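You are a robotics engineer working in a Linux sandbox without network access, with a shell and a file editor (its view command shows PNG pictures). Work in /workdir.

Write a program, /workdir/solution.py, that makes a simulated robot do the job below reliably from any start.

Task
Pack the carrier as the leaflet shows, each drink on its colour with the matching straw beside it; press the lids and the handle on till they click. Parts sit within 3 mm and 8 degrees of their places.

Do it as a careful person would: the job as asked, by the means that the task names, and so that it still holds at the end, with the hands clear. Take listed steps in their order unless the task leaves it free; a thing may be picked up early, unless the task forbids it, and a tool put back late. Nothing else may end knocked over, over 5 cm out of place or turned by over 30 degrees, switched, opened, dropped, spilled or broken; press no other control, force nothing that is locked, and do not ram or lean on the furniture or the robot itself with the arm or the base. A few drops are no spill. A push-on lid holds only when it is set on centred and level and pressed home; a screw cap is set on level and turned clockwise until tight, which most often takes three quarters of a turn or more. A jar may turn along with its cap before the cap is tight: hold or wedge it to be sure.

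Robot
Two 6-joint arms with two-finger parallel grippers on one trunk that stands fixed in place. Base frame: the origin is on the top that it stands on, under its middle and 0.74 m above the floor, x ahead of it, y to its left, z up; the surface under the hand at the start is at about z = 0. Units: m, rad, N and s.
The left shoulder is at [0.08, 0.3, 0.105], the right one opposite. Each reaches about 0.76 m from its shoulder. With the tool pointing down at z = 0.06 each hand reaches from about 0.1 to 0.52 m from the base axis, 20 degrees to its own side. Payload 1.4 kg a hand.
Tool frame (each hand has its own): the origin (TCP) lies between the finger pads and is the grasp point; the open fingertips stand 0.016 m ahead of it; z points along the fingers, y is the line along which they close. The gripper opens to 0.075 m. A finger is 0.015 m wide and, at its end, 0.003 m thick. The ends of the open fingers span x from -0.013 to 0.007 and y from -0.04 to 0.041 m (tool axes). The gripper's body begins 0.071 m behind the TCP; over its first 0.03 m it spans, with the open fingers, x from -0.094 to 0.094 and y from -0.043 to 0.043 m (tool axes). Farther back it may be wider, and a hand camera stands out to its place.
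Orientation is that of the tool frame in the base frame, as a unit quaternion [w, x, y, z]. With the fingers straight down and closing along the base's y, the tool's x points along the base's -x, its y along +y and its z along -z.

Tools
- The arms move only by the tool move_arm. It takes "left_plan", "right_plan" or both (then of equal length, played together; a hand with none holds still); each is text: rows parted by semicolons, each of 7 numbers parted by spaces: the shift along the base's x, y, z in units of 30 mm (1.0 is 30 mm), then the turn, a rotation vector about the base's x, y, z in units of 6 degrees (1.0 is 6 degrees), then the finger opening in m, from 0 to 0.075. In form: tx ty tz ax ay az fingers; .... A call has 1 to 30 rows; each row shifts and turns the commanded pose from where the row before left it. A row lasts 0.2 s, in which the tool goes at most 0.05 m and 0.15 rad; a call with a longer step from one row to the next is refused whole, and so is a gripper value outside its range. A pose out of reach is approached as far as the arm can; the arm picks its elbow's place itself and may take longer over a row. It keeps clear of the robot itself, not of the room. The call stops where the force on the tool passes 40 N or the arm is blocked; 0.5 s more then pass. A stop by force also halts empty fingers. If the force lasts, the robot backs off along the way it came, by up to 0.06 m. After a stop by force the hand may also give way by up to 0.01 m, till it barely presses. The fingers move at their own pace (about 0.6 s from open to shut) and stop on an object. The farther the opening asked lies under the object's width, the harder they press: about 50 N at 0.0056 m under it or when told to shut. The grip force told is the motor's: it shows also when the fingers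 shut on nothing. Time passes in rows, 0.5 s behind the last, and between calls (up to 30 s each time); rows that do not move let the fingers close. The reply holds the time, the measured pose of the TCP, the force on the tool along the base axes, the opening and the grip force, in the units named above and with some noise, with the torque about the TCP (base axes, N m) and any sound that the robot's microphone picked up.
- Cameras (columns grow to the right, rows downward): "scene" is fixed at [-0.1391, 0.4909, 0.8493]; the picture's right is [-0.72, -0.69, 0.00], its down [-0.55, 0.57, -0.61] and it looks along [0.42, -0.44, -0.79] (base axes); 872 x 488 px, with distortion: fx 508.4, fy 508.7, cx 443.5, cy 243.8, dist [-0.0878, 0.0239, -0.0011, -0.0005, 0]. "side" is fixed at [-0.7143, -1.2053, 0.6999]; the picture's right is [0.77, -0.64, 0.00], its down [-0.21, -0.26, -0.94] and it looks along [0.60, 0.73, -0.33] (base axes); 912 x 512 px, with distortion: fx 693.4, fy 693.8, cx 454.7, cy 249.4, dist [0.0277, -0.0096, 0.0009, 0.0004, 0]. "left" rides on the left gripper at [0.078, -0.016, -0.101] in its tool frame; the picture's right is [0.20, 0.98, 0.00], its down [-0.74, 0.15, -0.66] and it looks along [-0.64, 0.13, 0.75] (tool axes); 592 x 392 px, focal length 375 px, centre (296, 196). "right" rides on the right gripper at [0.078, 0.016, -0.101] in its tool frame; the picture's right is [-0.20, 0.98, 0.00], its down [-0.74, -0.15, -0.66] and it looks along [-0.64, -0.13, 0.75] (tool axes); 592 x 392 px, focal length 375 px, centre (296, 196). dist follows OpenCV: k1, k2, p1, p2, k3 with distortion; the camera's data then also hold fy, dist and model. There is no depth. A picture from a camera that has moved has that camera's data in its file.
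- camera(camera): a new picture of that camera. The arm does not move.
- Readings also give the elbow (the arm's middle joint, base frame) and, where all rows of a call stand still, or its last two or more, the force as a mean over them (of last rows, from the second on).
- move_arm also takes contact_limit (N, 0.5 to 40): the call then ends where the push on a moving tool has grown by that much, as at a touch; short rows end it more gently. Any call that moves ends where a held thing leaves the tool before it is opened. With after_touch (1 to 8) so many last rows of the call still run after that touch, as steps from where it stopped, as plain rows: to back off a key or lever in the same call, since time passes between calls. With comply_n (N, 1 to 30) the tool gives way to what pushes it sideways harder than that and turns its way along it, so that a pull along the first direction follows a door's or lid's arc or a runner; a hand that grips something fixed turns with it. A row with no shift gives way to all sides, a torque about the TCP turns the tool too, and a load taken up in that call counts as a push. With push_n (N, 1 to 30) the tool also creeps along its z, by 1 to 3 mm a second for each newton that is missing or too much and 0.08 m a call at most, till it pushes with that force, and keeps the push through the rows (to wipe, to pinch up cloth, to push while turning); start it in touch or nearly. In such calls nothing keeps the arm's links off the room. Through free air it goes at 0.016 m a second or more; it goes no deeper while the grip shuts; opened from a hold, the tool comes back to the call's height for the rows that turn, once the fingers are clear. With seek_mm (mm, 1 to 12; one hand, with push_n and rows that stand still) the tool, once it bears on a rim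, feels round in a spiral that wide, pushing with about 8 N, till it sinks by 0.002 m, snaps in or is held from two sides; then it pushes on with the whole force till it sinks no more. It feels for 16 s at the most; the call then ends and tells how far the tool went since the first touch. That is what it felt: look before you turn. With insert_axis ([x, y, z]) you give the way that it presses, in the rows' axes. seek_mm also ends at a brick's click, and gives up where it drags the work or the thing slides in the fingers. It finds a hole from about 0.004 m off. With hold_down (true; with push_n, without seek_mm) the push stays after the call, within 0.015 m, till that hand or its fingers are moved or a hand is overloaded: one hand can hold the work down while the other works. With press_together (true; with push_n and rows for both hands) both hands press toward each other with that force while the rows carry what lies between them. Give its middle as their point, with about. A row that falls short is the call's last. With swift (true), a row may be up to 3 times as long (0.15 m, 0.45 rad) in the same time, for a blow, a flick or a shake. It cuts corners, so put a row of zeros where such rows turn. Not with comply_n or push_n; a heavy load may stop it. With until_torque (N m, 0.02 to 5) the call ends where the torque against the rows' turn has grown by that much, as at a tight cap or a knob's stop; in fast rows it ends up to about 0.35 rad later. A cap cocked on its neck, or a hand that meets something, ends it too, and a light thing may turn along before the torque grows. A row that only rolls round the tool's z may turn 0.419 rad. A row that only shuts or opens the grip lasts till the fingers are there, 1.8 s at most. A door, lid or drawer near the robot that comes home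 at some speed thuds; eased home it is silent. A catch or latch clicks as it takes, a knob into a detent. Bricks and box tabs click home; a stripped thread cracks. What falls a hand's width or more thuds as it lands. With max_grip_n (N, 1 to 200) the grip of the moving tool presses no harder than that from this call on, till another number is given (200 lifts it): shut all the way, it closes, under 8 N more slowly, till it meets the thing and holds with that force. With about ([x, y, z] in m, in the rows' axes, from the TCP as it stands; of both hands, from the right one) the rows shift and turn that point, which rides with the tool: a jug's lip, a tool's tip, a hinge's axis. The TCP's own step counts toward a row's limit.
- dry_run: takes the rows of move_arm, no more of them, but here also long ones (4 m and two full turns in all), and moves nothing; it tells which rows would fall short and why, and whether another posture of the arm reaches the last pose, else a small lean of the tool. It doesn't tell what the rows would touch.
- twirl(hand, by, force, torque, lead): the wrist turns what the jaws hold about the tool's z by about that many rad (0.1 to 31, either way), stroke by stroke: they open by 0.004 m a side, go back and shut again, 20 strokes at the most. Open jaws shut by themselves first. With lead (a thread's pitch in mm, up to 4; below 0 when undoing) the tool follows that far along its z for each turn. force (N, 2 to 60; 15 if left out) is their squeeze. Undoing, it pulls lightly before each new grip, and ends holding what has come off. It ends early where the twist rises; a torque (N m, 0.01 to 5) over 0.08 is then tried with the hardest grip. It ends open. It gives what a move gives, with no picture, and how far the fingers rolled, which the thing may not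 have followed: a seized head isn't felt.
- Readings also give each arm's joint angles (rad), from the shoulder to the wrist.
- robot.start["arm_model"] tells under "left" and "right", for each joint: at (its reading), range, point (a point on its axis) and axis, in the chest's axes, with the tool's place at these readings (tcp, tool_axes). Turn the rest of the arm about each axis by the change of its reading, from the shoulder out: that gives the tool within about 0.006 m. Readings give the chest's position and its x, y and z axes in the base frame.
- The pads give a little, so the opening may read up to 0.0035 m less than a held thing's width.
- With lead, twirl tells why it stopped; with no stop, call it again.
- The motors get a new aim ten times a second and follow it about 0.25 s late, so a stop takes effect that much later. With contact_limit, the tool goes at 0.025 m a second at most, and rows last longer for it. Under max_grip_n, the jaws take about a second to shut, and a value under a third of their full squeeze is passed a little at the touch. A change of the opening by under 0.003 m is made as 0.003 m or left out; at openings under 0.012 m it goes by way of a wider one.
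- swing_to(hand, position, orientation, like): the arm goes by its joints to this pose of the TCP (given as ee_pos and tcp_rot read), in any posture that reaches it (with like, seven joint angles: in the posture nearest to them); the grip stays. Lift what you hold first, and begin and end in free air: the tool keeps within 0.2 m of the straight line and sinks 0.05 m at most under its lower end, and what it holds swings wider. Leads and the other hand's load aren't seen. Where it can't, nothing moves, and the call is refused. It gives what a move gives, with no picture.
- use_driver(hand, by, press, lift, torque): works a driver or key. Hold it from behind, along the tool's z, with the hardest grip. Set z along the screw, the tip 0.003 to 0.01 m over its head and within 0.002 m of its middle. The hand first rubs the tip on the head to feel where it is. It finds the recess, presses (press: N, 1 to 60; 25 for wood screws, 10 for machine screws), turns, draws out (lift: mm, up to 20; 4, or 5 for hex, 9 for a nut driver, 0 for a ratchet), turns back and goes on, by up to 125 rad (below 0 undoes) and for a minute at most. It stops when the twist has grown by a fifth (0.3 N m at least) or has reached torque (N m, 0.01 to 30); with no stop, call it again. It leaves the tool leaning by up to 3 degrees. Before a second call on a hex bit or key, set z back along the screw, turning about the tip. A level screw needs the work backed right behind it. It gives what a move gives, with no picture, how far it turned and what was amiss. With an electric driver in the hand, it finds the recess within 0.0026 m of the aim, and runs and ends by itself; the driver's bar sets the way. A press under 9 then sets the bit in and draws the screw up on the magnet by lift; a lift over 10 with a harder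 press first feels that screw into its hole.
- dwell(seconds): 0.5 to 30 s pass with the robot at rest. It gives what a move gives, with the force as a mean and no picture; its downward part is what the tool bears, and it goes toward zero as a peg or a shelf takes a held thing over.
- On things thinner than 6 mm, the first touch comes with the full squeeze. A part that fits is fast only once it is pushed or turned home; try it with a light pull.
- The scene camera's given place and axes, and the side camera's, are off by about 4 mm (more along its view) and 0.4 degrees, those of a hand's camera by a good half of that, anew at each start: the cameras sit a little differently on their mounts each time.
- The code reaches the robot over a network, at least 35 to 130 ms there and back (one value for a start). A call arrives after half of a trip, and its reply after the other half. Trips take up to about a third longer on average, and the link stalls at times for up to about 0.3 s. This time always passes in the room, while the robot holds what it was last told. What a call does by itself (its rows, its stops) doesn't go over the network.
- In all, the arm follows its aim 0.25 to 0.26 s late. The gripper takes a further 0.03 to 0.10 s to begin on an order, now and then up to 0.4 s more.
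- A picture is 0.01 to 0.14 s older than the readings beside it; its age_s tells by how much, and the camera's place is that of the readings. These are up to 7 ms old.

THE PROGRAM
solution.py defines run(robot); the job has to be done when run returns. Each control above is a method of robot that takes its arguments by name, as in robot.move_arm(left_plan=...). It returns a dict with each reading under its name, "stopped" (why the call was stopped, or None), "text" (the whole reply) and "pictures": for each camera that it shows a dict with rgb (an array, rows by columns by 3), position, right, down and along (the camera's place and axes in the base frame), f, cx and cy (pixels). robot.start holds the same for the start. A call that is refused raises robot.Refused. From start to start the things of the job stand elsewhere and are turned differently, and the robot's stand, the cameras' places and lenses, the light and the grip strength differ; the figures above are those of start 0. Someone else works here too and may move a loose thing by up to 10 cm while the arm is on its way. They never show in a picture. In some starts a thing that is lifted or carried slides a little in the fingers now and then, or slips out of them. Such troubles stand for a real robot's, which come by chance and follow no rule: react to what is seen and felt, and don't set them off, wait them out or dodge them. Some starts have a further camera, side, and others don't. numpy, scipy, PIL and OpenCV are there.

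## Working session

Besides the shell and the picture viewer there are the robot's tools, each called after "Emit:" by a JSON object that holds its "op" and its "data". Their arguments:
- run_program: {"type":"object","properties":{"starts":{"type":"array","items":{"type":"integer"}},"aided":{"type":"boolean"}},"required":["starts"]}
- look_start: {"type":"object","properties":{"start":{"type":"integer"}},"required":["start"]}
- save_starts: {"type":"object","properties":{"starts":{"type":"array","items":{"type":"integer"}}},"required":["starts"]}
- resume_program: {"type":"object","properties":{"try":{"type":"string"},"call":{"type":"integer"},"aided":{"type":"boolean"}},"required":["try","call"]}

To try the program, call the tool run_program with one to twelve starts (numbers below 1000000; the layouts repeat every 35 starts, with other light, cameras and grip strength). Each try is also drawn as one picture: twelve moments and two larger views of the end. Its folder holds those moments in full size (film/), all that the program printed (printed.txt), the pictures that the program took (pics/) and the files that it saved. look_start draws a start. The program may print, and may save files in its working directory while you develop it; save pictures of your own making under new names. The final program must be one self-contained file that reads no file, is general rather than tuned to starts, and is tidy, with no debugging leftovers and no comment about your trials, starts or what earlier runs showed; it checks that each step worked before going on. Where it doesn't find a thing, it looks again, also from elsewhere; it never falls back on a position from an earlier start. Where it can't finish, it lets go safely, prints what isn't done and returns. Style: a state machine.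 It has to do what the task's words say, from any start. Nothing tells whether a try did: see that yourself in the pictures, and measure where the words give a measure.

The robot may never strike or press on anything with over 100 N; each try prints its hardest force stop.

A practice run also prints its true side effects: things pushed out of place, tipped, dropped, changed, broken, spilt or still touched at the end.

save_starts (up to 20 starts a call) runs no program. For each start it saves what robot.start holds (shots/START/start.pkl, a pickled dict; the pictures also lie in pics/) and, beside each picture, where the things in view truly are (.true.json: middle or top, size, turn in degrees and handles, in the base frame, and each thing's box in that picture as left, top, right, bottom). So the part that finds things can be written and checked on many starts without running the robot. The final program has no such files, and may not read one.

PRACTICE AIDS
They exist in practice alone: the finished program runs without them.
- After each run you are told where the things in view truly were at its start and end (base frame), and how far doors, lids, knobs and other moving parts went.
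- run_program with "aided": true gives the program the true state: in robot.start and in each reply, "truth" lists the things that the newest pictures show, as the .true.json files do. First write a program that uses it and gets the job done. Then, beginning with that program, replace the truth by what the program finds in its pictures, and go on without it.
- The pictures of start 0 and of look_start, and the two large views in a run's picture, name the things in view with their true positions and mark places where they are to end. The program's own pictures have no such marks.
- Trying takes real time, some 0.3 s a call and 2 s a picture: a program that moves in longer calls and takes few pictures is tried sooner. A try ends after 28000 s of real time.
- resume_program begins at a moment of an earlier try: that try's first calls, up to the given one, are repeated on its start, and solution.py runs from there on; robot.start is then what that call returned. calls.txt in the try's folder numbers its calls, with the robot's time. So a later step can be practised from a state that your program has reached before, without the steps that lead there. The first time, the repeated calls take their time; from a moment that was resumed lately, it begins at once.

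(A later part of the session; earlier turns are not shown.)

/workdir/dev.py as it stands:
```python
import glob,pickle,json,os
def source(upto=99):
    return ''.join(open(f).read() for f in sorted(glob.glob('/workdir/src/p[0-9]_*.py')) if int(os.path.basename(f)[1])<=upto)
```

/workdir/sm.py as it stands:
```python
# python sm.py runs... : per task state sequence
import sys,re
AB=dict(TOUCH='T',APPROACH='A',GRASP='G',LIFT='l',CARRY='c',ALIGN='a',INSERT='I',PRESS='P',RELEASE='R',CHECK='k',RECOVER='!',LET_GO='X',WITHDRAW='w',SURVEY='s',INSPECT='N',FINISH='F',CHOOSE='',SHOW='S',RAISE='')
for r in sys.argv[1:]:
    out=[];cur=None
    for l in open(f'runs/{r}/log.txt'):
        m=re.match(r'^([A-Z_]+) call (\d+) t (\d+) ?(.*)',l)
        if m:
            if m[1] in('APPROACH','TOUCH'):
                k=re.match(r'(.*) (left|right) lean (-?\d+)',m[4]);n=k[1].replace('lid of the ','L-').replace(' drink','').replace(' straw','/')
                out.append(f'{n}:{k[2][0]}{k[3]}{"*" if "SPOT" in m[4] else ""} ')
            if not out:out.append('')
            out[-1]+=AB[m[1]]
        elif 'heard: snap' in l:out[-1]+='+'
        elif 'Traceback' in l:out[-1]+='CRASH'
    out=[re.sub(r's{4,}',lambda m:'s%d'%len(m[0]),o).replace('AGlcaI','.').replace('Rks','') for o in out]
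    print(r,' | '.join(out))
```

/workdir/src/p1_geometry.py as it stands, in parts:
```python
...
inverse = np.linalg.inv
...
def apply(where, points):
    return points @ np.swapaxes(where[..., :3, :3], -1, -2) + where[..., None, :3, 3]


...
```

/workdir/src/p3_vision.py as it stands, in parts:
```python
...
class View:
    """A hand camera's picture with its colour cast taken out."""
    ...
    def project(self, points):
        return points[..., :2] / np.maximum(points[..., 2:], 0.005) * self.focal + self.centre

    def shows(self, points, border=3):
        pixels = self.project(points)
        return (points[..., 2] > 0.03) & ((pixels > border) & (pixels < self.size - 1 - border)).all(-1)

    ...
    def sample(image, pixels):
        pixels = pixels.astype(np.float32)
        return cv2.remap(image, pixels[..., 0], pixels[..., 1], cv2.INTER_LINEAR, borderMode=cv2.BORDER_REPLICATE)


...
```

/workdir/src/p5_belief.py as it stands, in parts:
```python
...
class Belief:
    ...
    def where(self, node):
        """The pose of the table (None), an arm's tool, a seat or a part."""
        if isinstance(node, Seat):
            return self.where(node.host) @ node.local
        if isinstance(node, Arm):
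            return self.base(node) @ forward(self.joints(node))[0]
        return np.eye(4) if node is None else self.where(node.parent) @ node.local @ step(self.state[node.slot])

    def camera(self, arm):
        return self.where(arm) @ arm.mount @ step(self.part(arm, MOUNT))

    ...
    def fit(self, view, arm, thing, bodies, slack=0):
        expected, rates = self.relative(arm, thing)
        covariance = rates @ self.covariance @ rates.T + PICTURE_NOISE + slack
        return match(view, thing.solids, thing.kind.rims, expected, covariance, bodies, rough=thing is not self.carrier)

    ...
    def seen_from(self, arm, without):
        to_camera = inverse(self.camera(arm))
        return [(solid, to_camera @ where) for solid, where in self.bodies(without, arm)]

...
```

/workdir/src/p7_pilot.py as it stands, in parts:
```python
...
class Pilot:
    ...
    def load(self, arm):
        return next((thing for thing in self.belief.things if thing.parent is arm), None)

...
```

Emit:
{"op": "run_program", "data": {"starts": [94,105,106,107,108,109,110,111,112,113,114,115], "aided": true}}

```text
start 94: the program ran to its end; ended at 878 s after 552 calls; force stops 0; side effects: none; picture: runs/028_start94/film.png
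truly, at the start (base frame, m): cup carrier middle [0.33, 0.185, 0.022], turned -10.0 degrees; jelly drink middle [0.208, 0.484, 0.046], turned -96.0 degrees; wide straw middle [0.47, -0.085, 0.078], turned -90.0 degrees; jelly drink middle [0.304, 0.59, 0.046], turned -96.0 degrees; wide straw middle [0.47, 0.005, 0.078], turned -90.0 degrees; jelly drink middle [0.293, 0.475, 0.046], turned -96.0 degrees; wide straw middle [0.47, -0.13, 0.078], turned -90.0 degrees; jelly drink middle [0.22, 0.598, 0.046], turned -96.0 degrees; wide straw middle [0.47, -0.04, 0.078], turned -90.0 degrees; tall ice pack middle [0.399, 0.58, 0.038], turned -96.0 degrees; syrup bottle middle [0.387, 0.466, 0.039], turned -96.0 degrees; drink lid middle [0.265, -0.007, 0.014], turned -90.0 degrees; drink lid middle [0.265, -0.095, 0.014], turned -90.0 degrees; drink lid middle [0.36, -0.007, 0.014], turned -90.0 degrees; drink lid middle [0.36, -0.095, 0.014], turned -90.0 degrees; carrier handle middle [0.38, -0.18, 0.074], turned -90.0 degrees
truly, at the end (base frame, m): cup carrier middle [0.33, 0.185, 0.022], turned -10.0 degrees; jelly drink middle [0.276, 0.238, 0.05], turned -136.0 degrees; wide straw middle [0.232, 0.269, 0.082], turned -25.0 degrees; jelly drink middle [0.396, 0.217, 0.05], turned -151.0 degrees; wide straw middle [0.451, 0.23, 0.082], turned -40.0 degrees; jelly drink middle [0.261, 0.153, 0.05], turned -166.0 degrees; wide straw middle [0.21, 0.139, 0.082], turned -55.0 degrees; jelly drink middle [0.382, 0.132, 0.05], turned 179.0 degrees; wide straw middle [0.428, 0.1, 0.082], turned -56.0 degrees; tall ice pack middle [0.33, 0.186, 0.042], turned 170.0 degrees; syrup bottle middle [0.434, 0.166, 0.043], turned -136.0 degrees; drink lid middle [0.382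, 0.132, 0.097], turned -72.0 degrees; drink lid middle [0.276, 0.238, 0.097], turned -56.0 degrees; drink lid middle [0.396, 0.217, 0.097], turned -28.0 degrees; drink lid middle [0.261, 0.153, 0.097], turned -39.0 degrees; carrier handle middle [0.33, 0.185, 0.078], turned -10.0 degrees
lid of the pink drink: the part isn't where it was
handle: set down, to be taken up another way
done 15 calls 552 looks 160

start 105: the program ran to its end; ended at 1046 s after 639 calls; force stops 0; side effects: none; picture: runs/028_start105/film.png
truly, at the start (base frame, m): cup carrier middle [0.349, 0.055, 0.022], turned 165.0 degrees; jelly drink middle [0.212, 0.292, 0.046], turned -87.0 degrees; wide straw middle [0.472, -0.283, 0.078], turned -90.0 degrees; jelly drink middle [0.291, 0.411, 0.046], turned -87.0 degrees; wide straw middle [0.471, -0.193, 0.078], turned -89.0 degrees; jelly drink middle [0.297, 0.296, 0.046], turned -87.0 degrees; wide straw middle [0.472, -0.328, 0.078], turned -89.0 degrees; jelly drink middle [0.206, 0.407, 0.046], turned -87.0 degrees; wide straw middle [0.472, -0.238, 0.078], turned -90.0 degrees; tall ice pack middle [0.386, 0.415, 0.038], turned -87.0 degrees; syrup bottle middle [0.391, 0.3, 0.039], turned -87.0 degrees; drink lid middle [0.266, -0.207, 0.014], turned -89.0 degrees; drink lid middle [0.267, -0.295, 0.014], turned -89.0 degrees; drink lid middle [0.361, -0.206, 0.014], turned -89.0 degrees; drink lid middle [0.362, -0.294, 0.014], turned -90.0 degrees; carrier handle middle [0.384, -0.379, 0.074], turned -90.0 degrees
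truly, at the end (base frame, m): cup carrier middle [0.349, 0.055, 0.022], turned 165.0 degrees; jelly drink middle [0.396, -0.003, 0.05], turned -163.0 degrees; wide straw middle [0.439, -0.038, 0.082], turned -61.0 degrees; jelly drink middle [0.278, 0.029, 0.05], turned -163.0 degrees; wide straw middle [0.225, 0.02, 0.082], turned -91.0 degrees; jelly drink middle [0.418, 0.081, 0.05], turned -116.0 degrees; wide straw middle [0.474, 0.09, 0.082], turned -45.0 degrees; jelly drink middle [0.301, 0.113, 0.05], turned -117.0 degrees; wide straw middle [0.259, 0.147, 0.082], turned -46.0 degrees; tall ice pack middle [0.35, 0.054, 0.042], turned 165.0 degrees; syrup bottle middle [0.245, 0.083, 0.043], turned -148.0 degrees; drink lid middle [0.396, -0.003, 0.097], turned -60.0 degrees; drink lid middle [0.301, 0.113, 0.097], turned -72.0 degrees; drink lid middle [0.418, 0.081, 0.097], turned -46.0 degrees; drink lid middle [0.278, 0.029, 0.097], turned -1.0 degrees; carrier handle middle [0.349, 0.055, 0.078], turned -15.0 degrees
yellow drink: the part has left the fingers
done 15 calls 639 looks 165

start 106: the program ran to its end; ended at 881 s after 518 calls; force stops 0; side effects: none; picture: runs/028_start106/film.png
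truly, at the start (base frame, m): cup carrier middle [0.394, 0.045, 0.022], turned -87.0 degrees; jelly drink middle [0.224, 0.309, 0.046], turned -90.0 degrees; wide straw middle [0.47, -0.285, 0.078], turned -90.0 degrees; jelly drink middle [0.309, 0.424, 0.046], turned -90.0 degrees; wide straw middle [0.47, -0.195, 0.078], turned -90.0 degrees; jelly drink middle [0.309, 0.309, 0.046], turned -90.0 degrees; wide straw middle [0.47, -0.331, 0.078], turned -90.0 degrees; jelly drink middle [0.224, 0.424, 0.046], turned -90.0 degrees; wide straw middle [0.47, -0.24, 0.078], turned -90.0 degrees; tall ice pack middle [0.404, 0.424, 0.038], turned -90.0 degrees; syrup bottle middle [0.404, 0.309, 0.039], turned -90.0 degrees; drink lid middle [0.265, -0.207, 0.014], turned -90.0 degrees; drink lid middle [0.265, -0.295, 0.014], turned -90.0 degrees; drink lid middle [0.36, -0.207, 0.014], turned -90.0 degrees; drink lid middle [0.36, -0.295, 0.014], turned -90.0 degrees; carrier handle middle [0.38, -0.38, 0.074], turned -90.0 degrees
truly, at the end (base frame, m): cup carrier middle [0.394, 0.045, 0.022], turned -87.0 degrees; jelly drink middle [0.432, 0.109, 0.05], turned -147.0 degrees; wide straw middle [0.455, 0.16, 0.082], turned -27.0 degrees; jelly drink middle [0.439, -0.012, 0.05], turned -162.0 degrees; wide straw middle [0.465, -0.062, 0.082], turned -57.0 degrees; jelly drink middle [0.347, 0.106, 0.05], turned -117.0 degrees; wide straw middle [0.323, 0.154, 0.082], turned -12.0 degrees; jelly drink middle [0.353, -0.016, 0.05], turned -163.0 degrees; wide straw middle [0.333, -0.068, 0.082], turned -117.0 degrees; tall ice pack middle [0.395, 0.046, 0.042], turned -87.0 degrees; syrup bottle middle [0.398, -0.061, 0.043], turned -133.0 degrees; drink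 lid middle [0.432, 0.109, 0.097], turned -58.0 degrees; drink lid middle [0.347, 0.106, 0.097], turned -29.0 degrees; drink lid middle [0.439, -0.012, 0.097], turned -87.0 degrees; drink lid middle [0.353, -0.016, 0.097], turned -72.0 degrees; carrier handle middle [0.394, 0.045, 0.078], turned -87.0 degrees
done 15 calls 518 looks 145

start 107: the program ran to its end; ended at 937 s after 571 calls; force stops 0; side effects: none; picture: runs/028_start107/film.png
truly, at the start (base frame, m): cup carrier middle [0.342, 0.084, 0.022], turned 171.0 degrees; jelly drink middle [0.245, 0.293, 0.046], turned -85.0 degrees; wide straw middle [0.47, -0.285, 0.078], turned -90.0 degrees; jelly drink middle [0.321, 0.415, 0.046], turned -85.0 degrees; wide straw middle [0.47, -0.195, 0.078], turned -90.0 degrees; jelly drink middle [0.33, 0.3, 0.046], turned -85.0 degrees; wide straw middle [0.47, -0.33, 0.078], turned -90.0 degrees; jelly drink middle [0.236, 0.408, 0.046], turned -85.0 degrees; wide straw middle [0.47, -0.24, 0.078], turned -90.0 degrees; tall ice pack middle [0.416, 0.422, 0.038], turned -85.0 degrees; syrup bottle middle [0.425, 0.308, 0.039], turned -85.0 degrees; drink lid middle [0.265, -0.207, 0.014], turned -90.0 degrees; drink lid middle [0.265, -0.295, 0.014], turned -90.0 degrees; drink lid middle [0.36, -0.207, 0.014], turned -90.0 degrees; drink lid middle [0.36, -0.295, 0.014], turned -90.0 degrees; carrier handle middle [0.38, -0.38, 0.074], turned -90.0 degrees
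truly, at the end (base frame, m): cup carrier middle [0.342, 0.084, 0.022], turned 171.0 degrees; jelly drink middle [0.394, 0.033, 0.05], turned -155.0 degrees; wide straw middle [0.44, 0.001, 0.082], turned -69.0 degrees; jelly drink middle [0.274, 0.052, 0.05], turned -171.0 degrees; wide straw middle [0.222, 0.036, 0.082], turned -70.0 degrees; jelly drink middle [0.408, 0.116, 0.05], turned -111.0 degrees; wide straw middle [0.462, 0.131, 0.082], turned -115.0 degrees; jelly drink middle [0.289, 0.137, 0.05], turned -140.0 degrees; wide straw middle [0.243, 0.167, 0.082], turned -84.0 degrees; tall ice pack middle [0.341, 0.084, 0.042], turned 170.0 degrees; syrup bottle middle [0.237, 0.101, 0.043], turned 174.0 degrees; drink lid middle [0.394, 0.033, 0.097], turned -40.0 degrees; drink lid middle [0.289, 0.137, 0.097], turned 5.0 degrees; drink lid middle [0.408, 0.116, 0.097], turned -55.0 degrees; drink lid middle [0.274, 0.052, 0.097], turned -25.0 degrees; carrier handle middle [0.342, 0.084, 0.078], turned -10.0 degrees
lid of the yellow drink: the part doesn't go in
done 15 calls 571 looks 157

start 108: the program ran to its end; ended at 1015 s after 591 calls; force stops 0; side effects: none; picture: runs/028_start108/film.png
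truly, at the start (base frame, m): cup carrier middle [0.355, 0.246, 0.022], turned -165.0 degrees; jelly drink middle [0.24, 0.5, 0.046], turned -78.0 degrees; wide straw middle [0.47, -0.085, 0.078], turned -90.0 degrees; jelly drink middle [0.299, 0.631, 0.046], turned -78.0 degrees; wide straw middle [0.47, 0.005, 0.078], turned -90.0 degrees; jelly drink middle [0.323, 0.518, 0.046], turned -78.0 degrees; wide straw middle [0.47, -0.13, 0.078], turned -90.0 degrees; jelly drink middle [0.216, 0.613, 0.046], turned -78.0 degrees; wide straw middle [0.47, -0.04, 0.078], turned -90.0 degrees; tall ice pack middle [0.392, 0.65, 0.038], turned -78.0 degrees; syrup bottle middle [0.416, 0.538, 0.039], turned -78.0 degrees; drink lid middle [0.265, -0.007, 0.014], turned -90.0 degrees; drink lid middle [0.265, -0.095, 0.014], turned -90.0 degrees; drink lid middle [0.36, -0.007, 0.014], turned -90.0 degrees; drink lid middle [0.36, -0.095, 0.014], turned -90.0 degrees; carrier handle middle [0.38, -0.18, 0.074], turned -90.0 degrees
truly, at the end (base frame, m): cup carrier middle [0.355, 0.246, 0.022], turned -165.0 degrees; jelly drink middle [0.424, 0.22, 0.05], turned -138.0 degrees; wide straw middle [0.479, 0.211, 0.082], turned -90.0 degrees; jelly drink middle [0.306, 0.189, 0.05], turned -167.0 degrees; wide straw middle [0.265, 0.154, 0.082], turned -60.0 degrees; jelly drink middle [0.401, 0.304, 0.05], turned -122.0 degrees; wide straw middle [0.445, 0.339, 0.082], turned -15.0 degrees; jelly drink middle [0.285, 0.272, 0.05], turned -138.0 degrees; wide straw middle [0.231, 0.281, 0.082], turned -30.0 degrees; tall ice pack middle [0.354, 0.246, 0.042], turned -165.0 degrees; syrup bottle middle [0.252, 0.219, 0.043], turned -152.0 degrees; drink lid middle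 [0.401, 0.304, 0.097], turned -68.0 degrees; drink lid middle [0.306, 0.189, 0.097], turned -89.0 degrees; drink lid middle [0.424, 0.22, 0.097], turned -78.0 degrees; drink lid middle [0.285, 0.272, 0.097], turned -89.0 degrees; carrier handle middle [0.355, 0.246, 0.078], turned 15.0 degrees
lid of the yellow drink: the part isn't where it was
handle: set down, to be taken up another way
done 15 calls 591 looks 169

start 109: the program ran to its end; ended at 999 s after 596 calls; force stops 0; side effects: none; picture: runs/028_start109/film.png
truly, at the start (base frame, m): cup carrier middle [0.363, 0.083, 0.022], turned -96.0 degrees; jelly drink middle [0.249, 0.346, 0.046], turned -86.0 degrees; wide straw middle [0.47, -0.235, 0.078], turned -90.0 degrees; jelly drink middle [0.325, 0.466, 0.046], turned -86.0 degrees; wide straw middle [0.47, -0.145, 0.078], turned -90.0 degrees; jelly drink middle [0.333, 0.352, 0.046], turned -86.0 degrees; wide straw middle [0.47, -0.28, 0.078], turned -90.0 degrees; jelly drink middle [0.24, 0.46, 0.046], turned -86.0 degrees; wide straw middle [0.47, -0.19, 0.078], turned -90.0 degrees; tall ice pack middle [0.42, 0.473, 0.038], turned -86.0 degrees; syrup bottle middle [0.428, 0.358, 0.039], turned -86.0 degrees; drink lid middle [0.265, -0.157, 0.014], turned -90.0 degrees; drink lid middle [0.265, -0.245, 0.014], turned -90.0 degrees; drink lid middle [0.36, -0.157, 0.014], turned -90.0 degrees; drink lid middle [0.36, -0.245, 0.014], turned -90.0 degrees; carrier handle middle [0.38, -0.33, 0.074], turned -90.0 degrees
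truly, at the end (base frame, m): cup carrier middle [0.363, 0.083, 0.022], turned -96.0 degrees; jelly drink middle [0.411, 0.139, 0.05], turned -136.0 degrees; wide straw middle [0.44, 0.186, 0.082], turned -35.0 degrees; jelly drink middle [0.401, 0.019, 0.05], turned -151.0 degrees; wide straw middle [0.418, -0.035, 0.082], turned 54.0 degrees; jelly drink middle [0.327, 0.148, 0.05], turned -136.0 degrees; wide straw middle [0.309, 0.199, 0.082], turned 9.0 degrees; jelly drink middle [0.316, 0.027, 0.05], turned 178.0 degrees; wide straw middle [0.287, -0.021, 0.082], turned -52.0 degrees; tall ice pack middle [0.364, 0.082, 0.042], turned -96.0 degrees; syrup bottle middle [0.353, -0.023, 0.043], turned -150.0 degrees; drink lid middle [0.401, 0.019, 0.097], turned -36.0 degrees; drink lid middle [0.316, 0.027, 0.097], turned -51.0 degrees; drink lid middle [0.411, 0.139, 0.097], turned -36.0 degrees; drink lid middle [0.327, 0.148, 0.097], turned -50.0 degrees; carrier handle middle [0.363, 0.083, 0.078], turned -95.0 degrees
done 15 calls 596 looks 162

start 110: the program ran to its end; ended at 779 s after 478 calls; force stops 0; side effects: none; picture: runs/028_start110/film.png
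truly, at the start (base frame, m): cup carrier middle [0.352, 0.197, 0.022], turned -176.0 degrees; jelly drink middle [0.231, 0.453, 0.046], turned -89.0 degrees; wide straw middle [0.47, -0.085, 0.078], turned -90.0 degrees; jelly drink middle [0.314, 0.569, 0.046], turned -89.0 degrees; wide straw middle [0.47, 0.005, 0.078], turned -90.0 degrees; jelly drink middle [0.316, 0.454, 0.046], turned -89.0 degrees; wide straw middle [0.47, -0.13, 0.078], turned -90.0 degrees; jelly drink middle [0.229, 0.568, 0.046], turned -89.0 degrees; wide straw middle [0.47, -0.04, 0.078], turned -90.0 degrees; tall ice pack middle [0.409, 0.571, 0.038], turned -89.0 degrees; syrup bottle middle [0.411, 0.456, 0.039], turned -89.0 degrees; drink lid middle [0.265, -0.007, 0.014], turned -90.0 degrees; drink lid middle [0.265, -0.095, 0.014], turned -90.0 degrees; drink lid middle [0.36, -0.007, 0.014], turned -90.0 degrees; drink lid middle [0.36, -0.095, 0.014], turned -90.0 degrees; carrier handle middle [0.38, -0.18, 0.074], turned -90.0 degrees
truly, at the end (base frame, m): cup carrier middle [0.352, 0.197, 0.022], turned -176.0 degrees; jelly drink middle [0.415, 0.159, 0.05], turned -145.0 degrees; wide straw middle [0.469, 0.139, 0.082], turned -40.0 degrees; jelly drink middle [0.294, 0.151, 0.05], turned -160.0 degrees; wide straw middle [0.247, 0.122, 0.082], turned -71.0 degrees; jelly drink middle [0.409, 0.245, 0.05], turned -130.0 degrees; wide straw middle [0.459, 0.271, 0.082], turned -56.0 degrees; jelly drink middle [0.287, 0.236, 0.05], turned -160.0 degrees; wide straw middle [0.237, 0.254, 0.082], turned -26.0 degrees; tall ice pack middle [0.352, 0.197, 0.042], turned -176.0 degrees; syrup bottle middle [0.246, 0.19, 0.043], turned -160.0 degrees; drink lid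 middle [0.409, 0.245, 0.097], turned -71.0 degrees; drink lid middle [0.294, 0.151, 0.097], turned -57.0 degrees; drink lid middle [0.415, 0.159, 0.097], turned -71.0 degrees; drink lid middle [0.287, 0.236, 0.097], turned -116.0 degrees; carrier handle middle [0.352, 0.197, 0.078], turned 5.0 degrees
handle: set down, to be taken up another way
done 15 calls 478 looks 141

start 111: the program ran to its end; ended at 825 s after 509 calls; force stops 0; side effects: none; picture: runs/028_start111/film.png
truly, at the start (base frame, m): cup carrier middle [0.352, -0.038, 0.022], turned -93.0 degrees; jelly drink middle [0.23, 0.217, 0.046], turned -94.0 degrees; wide straw middle [0.47, -0.335, 0.078], turned -90.0 degrees; jelly drink middle [0.323, 0.326, 0.046], turned -94.0 degrees; wide straw middle [0.47, -0.245, 0.078], turned -90.0 degrees; jelly drink middle [0.315, 0.211, 0.046], turned -94.0 degrees; wide straw middle [0.47, -0.38, 0.078], turned -90.0 degrees; jelly drink middle [0.238, 0.332, 0.046], turned -94.0 degrees; wide straw middle [0.47, -0.29, 0.078], turned -90.0 degrees; tall ice pack middle [0.418, 0.319, 0.038], turned -94.0 degrees; syrup bottle middle [0.41, 0.204, 0.039], turned -94.0 degrees; drink lid middle [0.265, -0.257, 0.014], turned -90.0 degrees; drink lid middle [0.265, -0.345, 0.014], turned -90.0 degrees; drink lid middle [0.36, -0.257, 0.014], turned -90.0 degrees; drink lid middle [0.36, -0.345, 0.014], turned -90.0 degrees; carrier handle middle [0.38, -0.43, 0.074], turned -90.0 degrees
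truly, at the end (base frame, m): cup carrier middle [0.352, -0.038, 0.022], turned -93.0 degrees; jelly drink middle [0.399, 0.022, 0.05], turned -127.0 degrees; wide straw middle [0.425, 0.07, 0.082], turned -48.0 degrees; jelly drink middle [0.391, -0.1, 0.05], turned -142.0 degrees; wide straw middle [0.412, -0.152, 0.082], turned 57.0 degrees; jelly drink middle [0.313, 0.027, 0.05], turned -112.0 degrees; wide straw middle [0.293, 0.077, 0.082], turned 27.0 degrees; jelly drink middle [0.306, -0.095, 0.05], turned 158.0 degrees; wide straw middle [0.28, -0.146, 0.082], turned -32.0 degrees; tall ice pack middle [0.352, -0.037, 0.042], turned -93.0 degrees; syrup bottle middle [0.346, -0.144, 0.043], turned -112.0 degrees; drink lid middle [0.391, -0.1, 0.097], turned -78.0 degrees; drink lid middle [0.306, -0.095, 0.097], turned -71.0 degrees; drink lid middle [0.399, 0.022, 0.097], turned -50.0 degrees; drink lid middle [0.313, 0.027, 0.097], turned -16.0 degrees; carrier handle middle [0.352, -0.038, 0.078], turned -93.0 degrees
lid of the blue drink: the part isn't where it was
done 15 calls 509 looks 146

start 112: the program ran to its end; ended at 858 s after 522 calls; force stops 0; side effects: none; picture: runs/028_start112/film.png
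truly, at the start (base frame, m): cup carrier middle [0.335, 0.224, 0.022], turned -85.0 degrees; jelly drink middle [0.251, 0.487, 0.046], turned -86.0 degrees; wide straw middle [0.47, -0.085, 0.078], turned -90.0 degrees; jelly drink middle [0.327, 0.608, 0.046], turned -86.0 degrees; wide straw middle [0.47, 0.005, 0.078], turned -90.0 degrees; jelly drink middle [0.336, 0.494, 0.046], turned -86.0 degrees; wide straw middle [0.47, -0.13, 0.078], turned -90.0 degrees; jelly drink middle [0.242, 0.602, 0.046], turned -86.0 degrees; wide straw middle [0.47, -0.04, 0.078], turned -90.0 degrees; tall ice pack middle [0.422, 0.616, 0.038], turned -86.0 degrees; syrup bottle middle [0.43, 0.501, 0.039], turned -86.0 degrees; drink lid middle [0.265, -0.007, 0.014], turned -90.0 degrees; drink lid middle [0.265, -0.095, 0.014], turned -90.0 degrees; drink lid middle [0.36, -0.007, 0.014], turned -90.0 degrees; drink lid middle [0.36, -0.095, 0.014], turned -90.0 degrees; carrier handle middle [0.38, -0.18, 0.074], turned -90.0 degrees
truly, at the end (base frame, m): cup carrier middle [0.335, 0.223, 0.022], turned -85.0 degrees; jelly drink middle [0.372, 0.288, 0.05], turned -111.0 degrees; wide straw middle [0.392, 0.34, 0.082], turned -70.0 degrees; jelly drink middle [0.381, 0.166, 0.05], turned -156.0 degrees; wide straw middle [0.409, 0.118, 0.082], turned -56.0 degrees; jelly drink middle [0.286, 0.28, 0.05], turned -126.0 degrees; wide straw middle [0.26, 0.329, 0.082], turned -10.0 degrees; jelly drink middle [0.296, 0.159, 0.05], turned -171.0 degrees; wide straw middle [0.278, 0.108, 0.082], turned -56.0 degrees; tall ice pack middle [0.334, 0.224, 0.042], turned -86.0 degrees; syrup bottle middle [0.344, 0.117, 0.043], turned -95.0 degrees; drink lid middle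 [0.372, 0.288, 0.097], turned -40.0 degrees; drink lid middle [0.296, 0.159, 0.097], turned -10.0 degrees; drink lid middle [0.381, 0.166, 0.097], turned -99.0 degrees; drink lid middle [0.286, 0.28, 0.097], turned -71.0 degrees; carrier handle middle [0.335, 0.223, 0.078], turned -85.0 degrees
pink straw: the part isn't where it was
pink straw: the part isn't where it was
handle: set down, to be taken up another way
done 15 calls 522 looks 153

start 113: the program ran to its end; ended at 788 s after 510 calls; force stops 0; side effects: none; picture: runs/028_start113/film.png
truly, at the start (base frame, m): cup carrier middle [0.356, -0.001, 0.022], turned -92.0 degrees; jelly drink middle [0.251, 0.27, 0.046], turned -93.0 degrees; wide straw middle [0.47, -0.285, 0.078], turned -90.0 degrees; jelly drink middle [0.341, 0.381, 0.046], turned -93.0 degrees; wide straw middle [0.47, -0.195, 0.078], turned -90.0 degrees; jelly drink middle [0.336, 0.266, 0.046], turned -93.0 degrees; wide straw middle [0.47, -0.33, 0.078], turned -90.0 degrees; jelly drink middle [0.257, 0.385, 0.046], turned -93.0 degrees; wide straw middle [0.47, -0.241, 0.078], turned -90.0 degrees; tall ice pack middle [0.436, 0.376, 0.038], turned -93.0 degrees; syrup bottle middle [0.431, 0.261, 0.039], turned -93.0 degrees; drink lid middle [0.265, -0.207, 0.014], turned -90.0 degrees; drink lid middle [0.265, -0.295, 0.014], turned -90.0 degrees; drink lid middle [0.36, -0.207, 0.014], turned -90.0 degrees; drink lid middle [0.36, -0.295, 0.014], turned -90.0 degrees; carrier handle middle [0.38, -0.38, 0.074], turned -90.0 degrees
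truly, at the end (base frame, m): cup carrier middle [0.356, -0.001, 0.022], turned -92.0 degrees; jelly drink middle [0.4, 0.059, 0.05], turned -126.0 degrees; wide straw middle [0.426, 0.108, 0.082], turned -47.0 degrees; jelly drink middle [0.396, -0.062, 0.05], turned -155.0 degrees; wide straw middle [0.417, -0.115, 0.082], turned -63.0 degrees; jelly drink middle [0.315, 0.062, 0.05], turned -126.0 degrees; wide straw middle [0.295, 0.113, 0.082], turned 13.0 degrees; jelly drink middle [0.31, -0.059, 0.05], turned -170.0 degrees; wide straw middle [0.286, -0.109, 0.082], turned -47.0 degrees; tall ice pack middle [0.355, 0.0, 0.042], turned -92.0 degrees; syrup bottle middle [0.351, -0.107, 0.043], turned -140.0 degrees; drink lid middle [0.396, -0.062, 0.097], turned -107.0 degrees; drink lid middle [0.31, -0.059, 0.097], turned -108.0 degrees; drink lid middle [0.4, 0.059, 0.097], turned -47.0 degrees; drink lid middle [0.315, 0.062, 0.097], turned -30.0 degrees; carrier handle middle [0.356, -0.001, 0.078], turned -92.0 degrees
done 15 calls 510 looks 137

start 114: the program ran to its end; ended at 958 s after 571 calls; force stops 0; side effects: none; picture: runs/028_start114/film.png
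truly, at the start (base frame, m): cup carrier middle [0.366, 0.069, 0.022], turned -79.0 degrees; jelly drink middle [0.247, 0.36, 0.046], turned -90.0 degrees; wide straw middle [0.47, -0.235, 0.078], turned -90.0 degrees; jelly drink middle [0.333, 0.475, 0.046], turned -90.0 degrees; wide straw middle [0.47, -0.145, 0.078], turned -90.0 degrees; jelly drink middle [0.332, 0.36, 0.046], turned -90.0 degrees; wide straw middle [0.47, -0.28, 0.078], turned -90.0 degrees; jelly drink middle [0.248, 0.475, 0.046], turned -90.0 degrees; wide straw middle [0.47, -0.19, 0.078], turned -90.0 degrees; tall ice pack middle [0.428, 0.474, 0.038], turned -90.0 degrees; syrup bottle middle [0.427, 0.359, 0.039], turned -90.0 degrees; drink lid middle [0.265, -0.157, 0.014], turned -90.0 degrees; drink lid middle [0.265, -0.245, 0.014], turned -90.0 degrees; drink lid middle [0.36, -0.157, 0.014], turned -90.0 degrees; drink lid middle [0.36, -0.245, 0.014], turned -90.0 degrees; carrier handle middle [0.38, -0.33, 0.074], turned -90.0 degrees
truly, at the end (base frame, m): cup carrier middle [0.366, 0.069, 0.022], turned -79.0 degrees; jelly drink middle [0.395, 0.136, 0.05], turned -140.0 degrees; wide straw middle [0.41, 0.19, 0.082], turned -35.0 degrees; jelly drink middle [0.419, 0.018, 0.05], turned -153.0 degrees; wide straw middle [0.451, -0.028, 0.082], turned -35.0 degrees; jelly drink middle [0.311, 0.121, 0.05], turned -109.0 degrees; wide straw middle [0.281, 0.165, 0.082], turned 11.0 degrees; jelly drink middle [0.334, 0.002, 0.05], turned 166.0 degrees; wide straw middle [0.321, -0.053, 0.082], turned -35.0 degrees; tall ice pack middle [0.366, 0.068, 0.042], turned -79.0 degrees; syrup bottle middle [0.386, -0.036, 0.043], turned -139.0 degrees; drink lid middle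 [0.395, 0.136, 0.097], turned -3.0 degrees; drink lid middle [0.311, 0.121, 0.097], turned -34.0 degrees; drink lid middle [0.419, 0.018, 0.097], turned -92.0 degrees; drink lid middle [0.334, 0.002, 0.097], turned -79.0 degrees; carrier handle middle [0.366, 0.069, 0.078], turned -80.0 degrees
blue drink: the part has left the fingers
lid of the yellow drink: the part isn't where it was
done 15 calls 571 looks 156

start 115: the program ran to its end; ended at 916 s after 552 calls; force stops 0; side effects: none; picture: runs/028_start115/film.png
truly, at the start (base frame, m): cup carrier middle [0.347, 0.224, 0.022], turned -96.0 degrees; jelly drink middle [0.193, 0.488, 0.046], turned -87.0 degrees; wide straw middle [0.47, -0.085, 0.078], turned -90.0 degrees; jelly drink middle [0.272, 0.608, 0.046], turned -87.0 degrees; wide straw middle [0.47, 0.005, 0.078], turned -90.0 degrees; jelly drink middle [0.278, 0.493, 0.046], turned -87.0 degrees; wide straw middle [0.47, -0.13, 0.078], turned -90.0 degrees; jelly drink middle [0.187, 0.603, 0.046], turned -87.0 degrees; wide straw middle [0.47, -0.04, 0.078], turned -90.0 degrees; tall ice pack middle [0.367, 0.613, 0.038], turned -87.0 degrees; syrup bottle middle [0.373, 0.498, 0.039], turned -87.0 degrees; drink lid middle [0.265, -0.007, 0.014], turned -90.0 degrees; drink lid middle [0.265, -0.095, 0.014], turned -90.0 degrees; drink lid middle [0.36, -0.007, 0.014], turned -90.0 degrees; drink lid middle [0.36, -0.095, 0.014], turned -90.0 degrees; carrier handle middle [0.38, -0.18, 0.074], turned -90.0 degrees
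truly, at the end (base frame, m): cup carrier middle [0.347, 0.224, 0.022], turned -96.0 degrees; jelly drink middle [0.395, 0.281, 0.05], turned -123.0 degrees; wide straw middle [0.424, 0.328, 0.082], turned -80.0 degrees; jelly drink middle [0.382, 0.16, 0.05], turned -168.0 degrees; wide straw middle [0.402, 0.107, 0.082], turned -66.0 degrees; jelly drink middle [0.309, 0.29, 0.05], turned -137.0 degrees; wide straw middle [0.293, 0.341, 0.082], turned -6.0 degrees; jelly drink middle [0.298, 0.169, 0.05], turned 177.0 degrees; wide straw middle [0.27, 0.12, 0.082], turned -65.0 degrees; tall ice pack middle [0.346, 0.224, 0.042], turned -96.0 degrees; syrup bottle middle [0.336, 0.118, 0.043], turned 57.0 degrees; drink lid middle [0.382, 0.16, 0.097], turned -21.0 degrees; drink lid middle [0.309, 0.29, 0.097], turned -54.0 degrees; drink lid middle [0.395, 0.281, 0.097], turned -36.0 degrees; drink lid middle [0.298, 0.169, 0.097], turned -109.0 degrees; carrier handle middle [0.347, 0.224, 0.078], turned -96.0 degrees
lid of the yellow drink: the part isn't where it was
handle: set down, to be taken up another way
done 15 calls 552 looks 151
```

```bash
cd /workdir && python sm.py 028_start105 028_start114 028_start112 028_start107 | cut -c1-420; for r in 105 114; do n=$(grep -n "SETBACK the part has left" runs/028_start$r/log.txt | head -1 | cut -d: -f1); sed -n "$((n-8)),$((n+25))p" runs/028_start$r/log.txt | grep -E "^[A-Z]|look|send" | cut -c1-150 | head -12; echo; done; n=$(grep -n "SETBACK the part isn't" runs/028_start112/log.txt | head -1 | cut -d: -f1); sed -n "$((n-8)),$((n+45))p" runs/028_start112/log.txt | grep -E "^(APP|SETB)|look|pink straw" | cut -c1-170 | head -20
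```

```text
028_start105 s11 | yellow:l15 AGl!ss | yellow:l15 . | pink:l22 . | blue:l7 . | green:l7 . | L-yellow:r30 .waIP+ | L-pink:r15 .waIP+ | L-blue:r22 .waIP+ | L-green:r15 .P+ | ice pack:l22 . | bottle:l15 . | yellow/:r45 . | pink/:r22 . | blue/:r30 AGlcawaI | green/:r15 .waIwaI | handle:r22 .P+NF
028_start114 s11 | green:l15 . | pink:l7 . | blue:l7 AGlc!sss | blue:l7 . | yellow:l-0 . | L-green:r22 .P+ | L-pink:l15 .P+ | L-blue:r15 .waIP+ | L-yellow:r22 A!sss | L-yellow:r22 .waIP+ | bottle:l15 . | ice pack:l15 . | green/:r30 . | pink/:r53 . | blue/:r15 . | yellow/:r30 . | handle:r30 .P+NF
028_start112 s11 | green:l15 . | pink:l7 . | blue:l7 . | yellow:l7 . | L-green:l15 .P+ | L-pink:l7 .P+ | L-blue:l15 .P+ | L-yellow:l15 .P+ | bottle:l-7 . | ice pack:l22 . | green/:l38 . | pink/:l53 A!ss | pink/:l53 A!ss | pink/:l45 . | blue/:r22 .waI | yellow/:l45 . | handle:l68 .P | handle:l15 TP+NF
028_start107 s12 | yellow:l7 . | pink:l15 . | blue:l-0 . | green:l7 . | L-yellow:r30 AGlcawaIwaIwaIw!scaIwaIP+ | L-pink:r22 .P+ | L-blue:r22 .P+ | L-green:r15 .P+ | ice pack:l15 . | bottle:l-15 . | yellow/:r45 . | pink/:r30 . | blue/:r30 . | green/:r15 . | handle:r30 .P+NF
  look 13 left 0.3s part yellow drink seen 1 true [297. 296.  46.] tilt 0 yaw -87.0 err-vs-host [3.2 1.5 0.9] missing [] unknown 0
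LIFT call 34 t 72 yellow drink left lean 15 grip (0, 0, 72)  op 51.7
   send 9 tcp [306.2 294.2 118.4] lag [0. 0. 0. 0. 0. 0.] F [ 0.5 -0.3 -2.1] op 26.2
SETBACK the part has left the fingers
RECOVER call 35 t 75 yellow drink left lean 15 grip (0, 0, 72)  op 26.2
SURVEY call 38 t 80 yellow drink left lean 15 grip (0, 0, 72)  op 71.8
  look 14 left 0.5s part yellow drink seen 1 true [298. 283.  46.] tilt 0 yaw -85.0 err-vs-host [ 2.7 -0.2  3.9] missing [] unknown 0
SURVEY call 40 t 85 yellow drink left lean 15 grip (0, 0, 72)  op 71.8
CHOOSE call 40 t 85 yellow drink left lean 15 grip (0, 0, 72)  op 71.8
APPROACH call 40 t 85 yellow drink left lean 15 grip (0, 0, 72)  op 71.8
  look 15 left 0.4s part yellow drink seen 1 true [298. 283.  46.] tilt 0 yaw -85.0 err-vs-host [3.3 0.8 1.2] missing [] unknown 0
  look 16 left 0.4s part yellow drink seen 1 true [298. 283.  46.] tilt 0 yaw -85.0 err-vs-host [3.4 0.8 1.1] missing [] unknown 0

LIFT call 87 t 156 blue drink left lean 7 grip (0, 0, 72)  op 51.5
   send 9 tcp [243.8 473.4 116.7] lag [  0.7 -24.7 -19.5   9.2  -5.5   0.2] F [ 0.   0.4 -5.4] op 51.5
  look 30 left 0.4s part blue drink seen 1 true [247. 475.  87.] tilt 0 yaw -90.0 err-vs-host [-0.1  0.7  1.3] | off [-482.8    3.2   37. ] tilt 0.3 d
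CARRY call 89 t 159 blue drink left lean 7 grip (0, 0, 72)  op 51.5
SETBACK the part has left the fingers
RECOVER call 90 t 162 blue drink left lean 7 grip (0, 0, 72)  op 24.1
SURVEY call 93 t 167 blue drink left lean 7 grip (0, 0, 72)  op 71.6
  look 31 left 0.5s part blue drink seen 1 true [273. 442.  46.] tilt 0 yaw -97.0 err-vs-host [-2.6  0.6 -0.6] missing [] unknown 0
SURVEY call 95 t 172 blue drink left lean 7 grip (0, 0, 72)  op 71.6
  look 32 right 0.3s part blue drink seen 1 true [273. 442.  46.] tilt 0 yaw -97.0 err-vs-host [-1.6  0.9  1.9] missing [] unknown 0
SURVEY call 98 t 181 blue drink left lean 7 grip (0, 0, 72)  op 71.6
CHOOSE call 98 t 181 blue drink left lean 7 grip (0, 0, 72)  op 71.6

  look 100 left 0.3s part pink straw seen 0 true [470. -85.  78.] tilt 0 yaw -90.0 err-vs-host [ 0.2 -1.1 -0.1] missing [] unknown 0
  look 101 left 0.3s part pink straw seen 0 true [470. -85.  78.] tilt 0 yaw -90.0 err-vs-host [ 0.2 -1.1 -0. ] missing [] unknown 0
SETBACK the part isn't where it was
RECOVER call 331 t 511 pink straw left lean 53 grip (0, 0, 135)  op 32.0
SURVEY call 334 t 516 pink straw left lean 53 grip (0, 0, 135)  op 41.9
     pink straw n 63 sup 1.00 nis 0 [ 0.2 -0.1  0.2] [ 0.  -0.1 -0. ]
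  look 102 left 0.3s part pink straw seen 1 true [470. -85.  78.] tilt 0 yaw -90.0 err-vs-host [ 0.2 -1.1 -0. ] missing [] unknown 0
SURVEY call 336 t 519 pink straw left lean 53 grip (0, 0, 135)  op 41.9
CHOOSE call 336 t 519 pink straw left lean 53 grip (0, 0, 135)  op 41.9
APPROACH call 336 t 519 pink straw left lean 53 grip (0, 0, 135)  op 41.9
  look 103 left 0.4s part pink straw seen 0 true [470. -85.  78.] tilt 0 yaw -90.0 err-vs-host [ 0.1 -1.1 -0. ] missing ['pink straw'] unknown 0
SETBACK the part isn't where it was
RECOVER call 339 t 524 pink straw left lean 53 grip (0, 0, 135)  op 32.0
SURVEY call 342 t 529 pink straw left lean 53 grip (0, 0, 135)  op 41.9
     pink straw n 76 sup 0.99 nis 0 [ 0.2 -0.1  0.1] [-0.1 -0.   0. ]
  look 104 left 0.3s part pink straw seen 1 true [470. -85.  78.] tilt 0 yaw -90.0 err-vs-host [ 0.1 -1.1 -0. ] missing [] unknown 0
SURVEY call 344 t 533 pink straw left lean 53 grip (0, 0, 135)  op 41.9
CHOOSE call 344 t 533 pink straw left lean 53 grip (0, 0, 135)  op 41.9
APPROACH call 344 t 533 pink straw left lean 45 grip (0, 0, 135)  op 41.9
     pink straw n 73 sup 0.79 nis 4 [0.2 0.3 0.5] [-0.1  0.   0. ]
```

```bash
cd /workdir && cat > an68.py <<'E'
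from rp import *
ims=[]
for k in (100,101,103):
    d=load('runs/028_start112/st/look%03d.pkl'%k); j=d['job']; b=j.belief; arm=next(a for a in j.arms if a.side==d['side']); v=View(d['pic']); t=j.part
    f=b.fit(v,arm,t,b.seen_from(arm,[t])); print(k,f and (f.count,round(f.support,2)))
    pts=apply(inverse(b.camera(arm))@b.where(t),np.array([[0,0,z] for z in (.04,.07,.1,.13)])); px=v.project(pts); ok=v.shows(pts)
    print(' hue',[v.sample(x,px[ok][None]).round(2) for x in (v.hue,v.saturation,v.brightness)])
    ims.append(cv2.resize(cv2.imread('runs/028_start112/ov/%03d.jpg'%k),(592,392)))
cv2.imwrite('view/p112.png',np.hstack(ims))
E
OMP_NUM_THREADS=1 timeout 200 python an68.py
```

```text
100 (74, 0.61)
 hue [array([[339.1, 336.2]], dtype=float32), array([[0.5, 0.5]], dtype=float32), array([[0.8, 0.9]], dtype=float32)]
101 (96, 0.58)
 hue [array([[338.5, 340.2]], dtype=float32), array([[0.5, 0.5]], dtype=float32), array([[0.9, 0.8]], dtype=float32)]
103 (74, 0.57)
 hue [array([[340.7, 337.8]], dtype=float32), array([[0.5, 0.5]], dtype=float32), array([[0.9, 0.9]], dtype=float32)]
```

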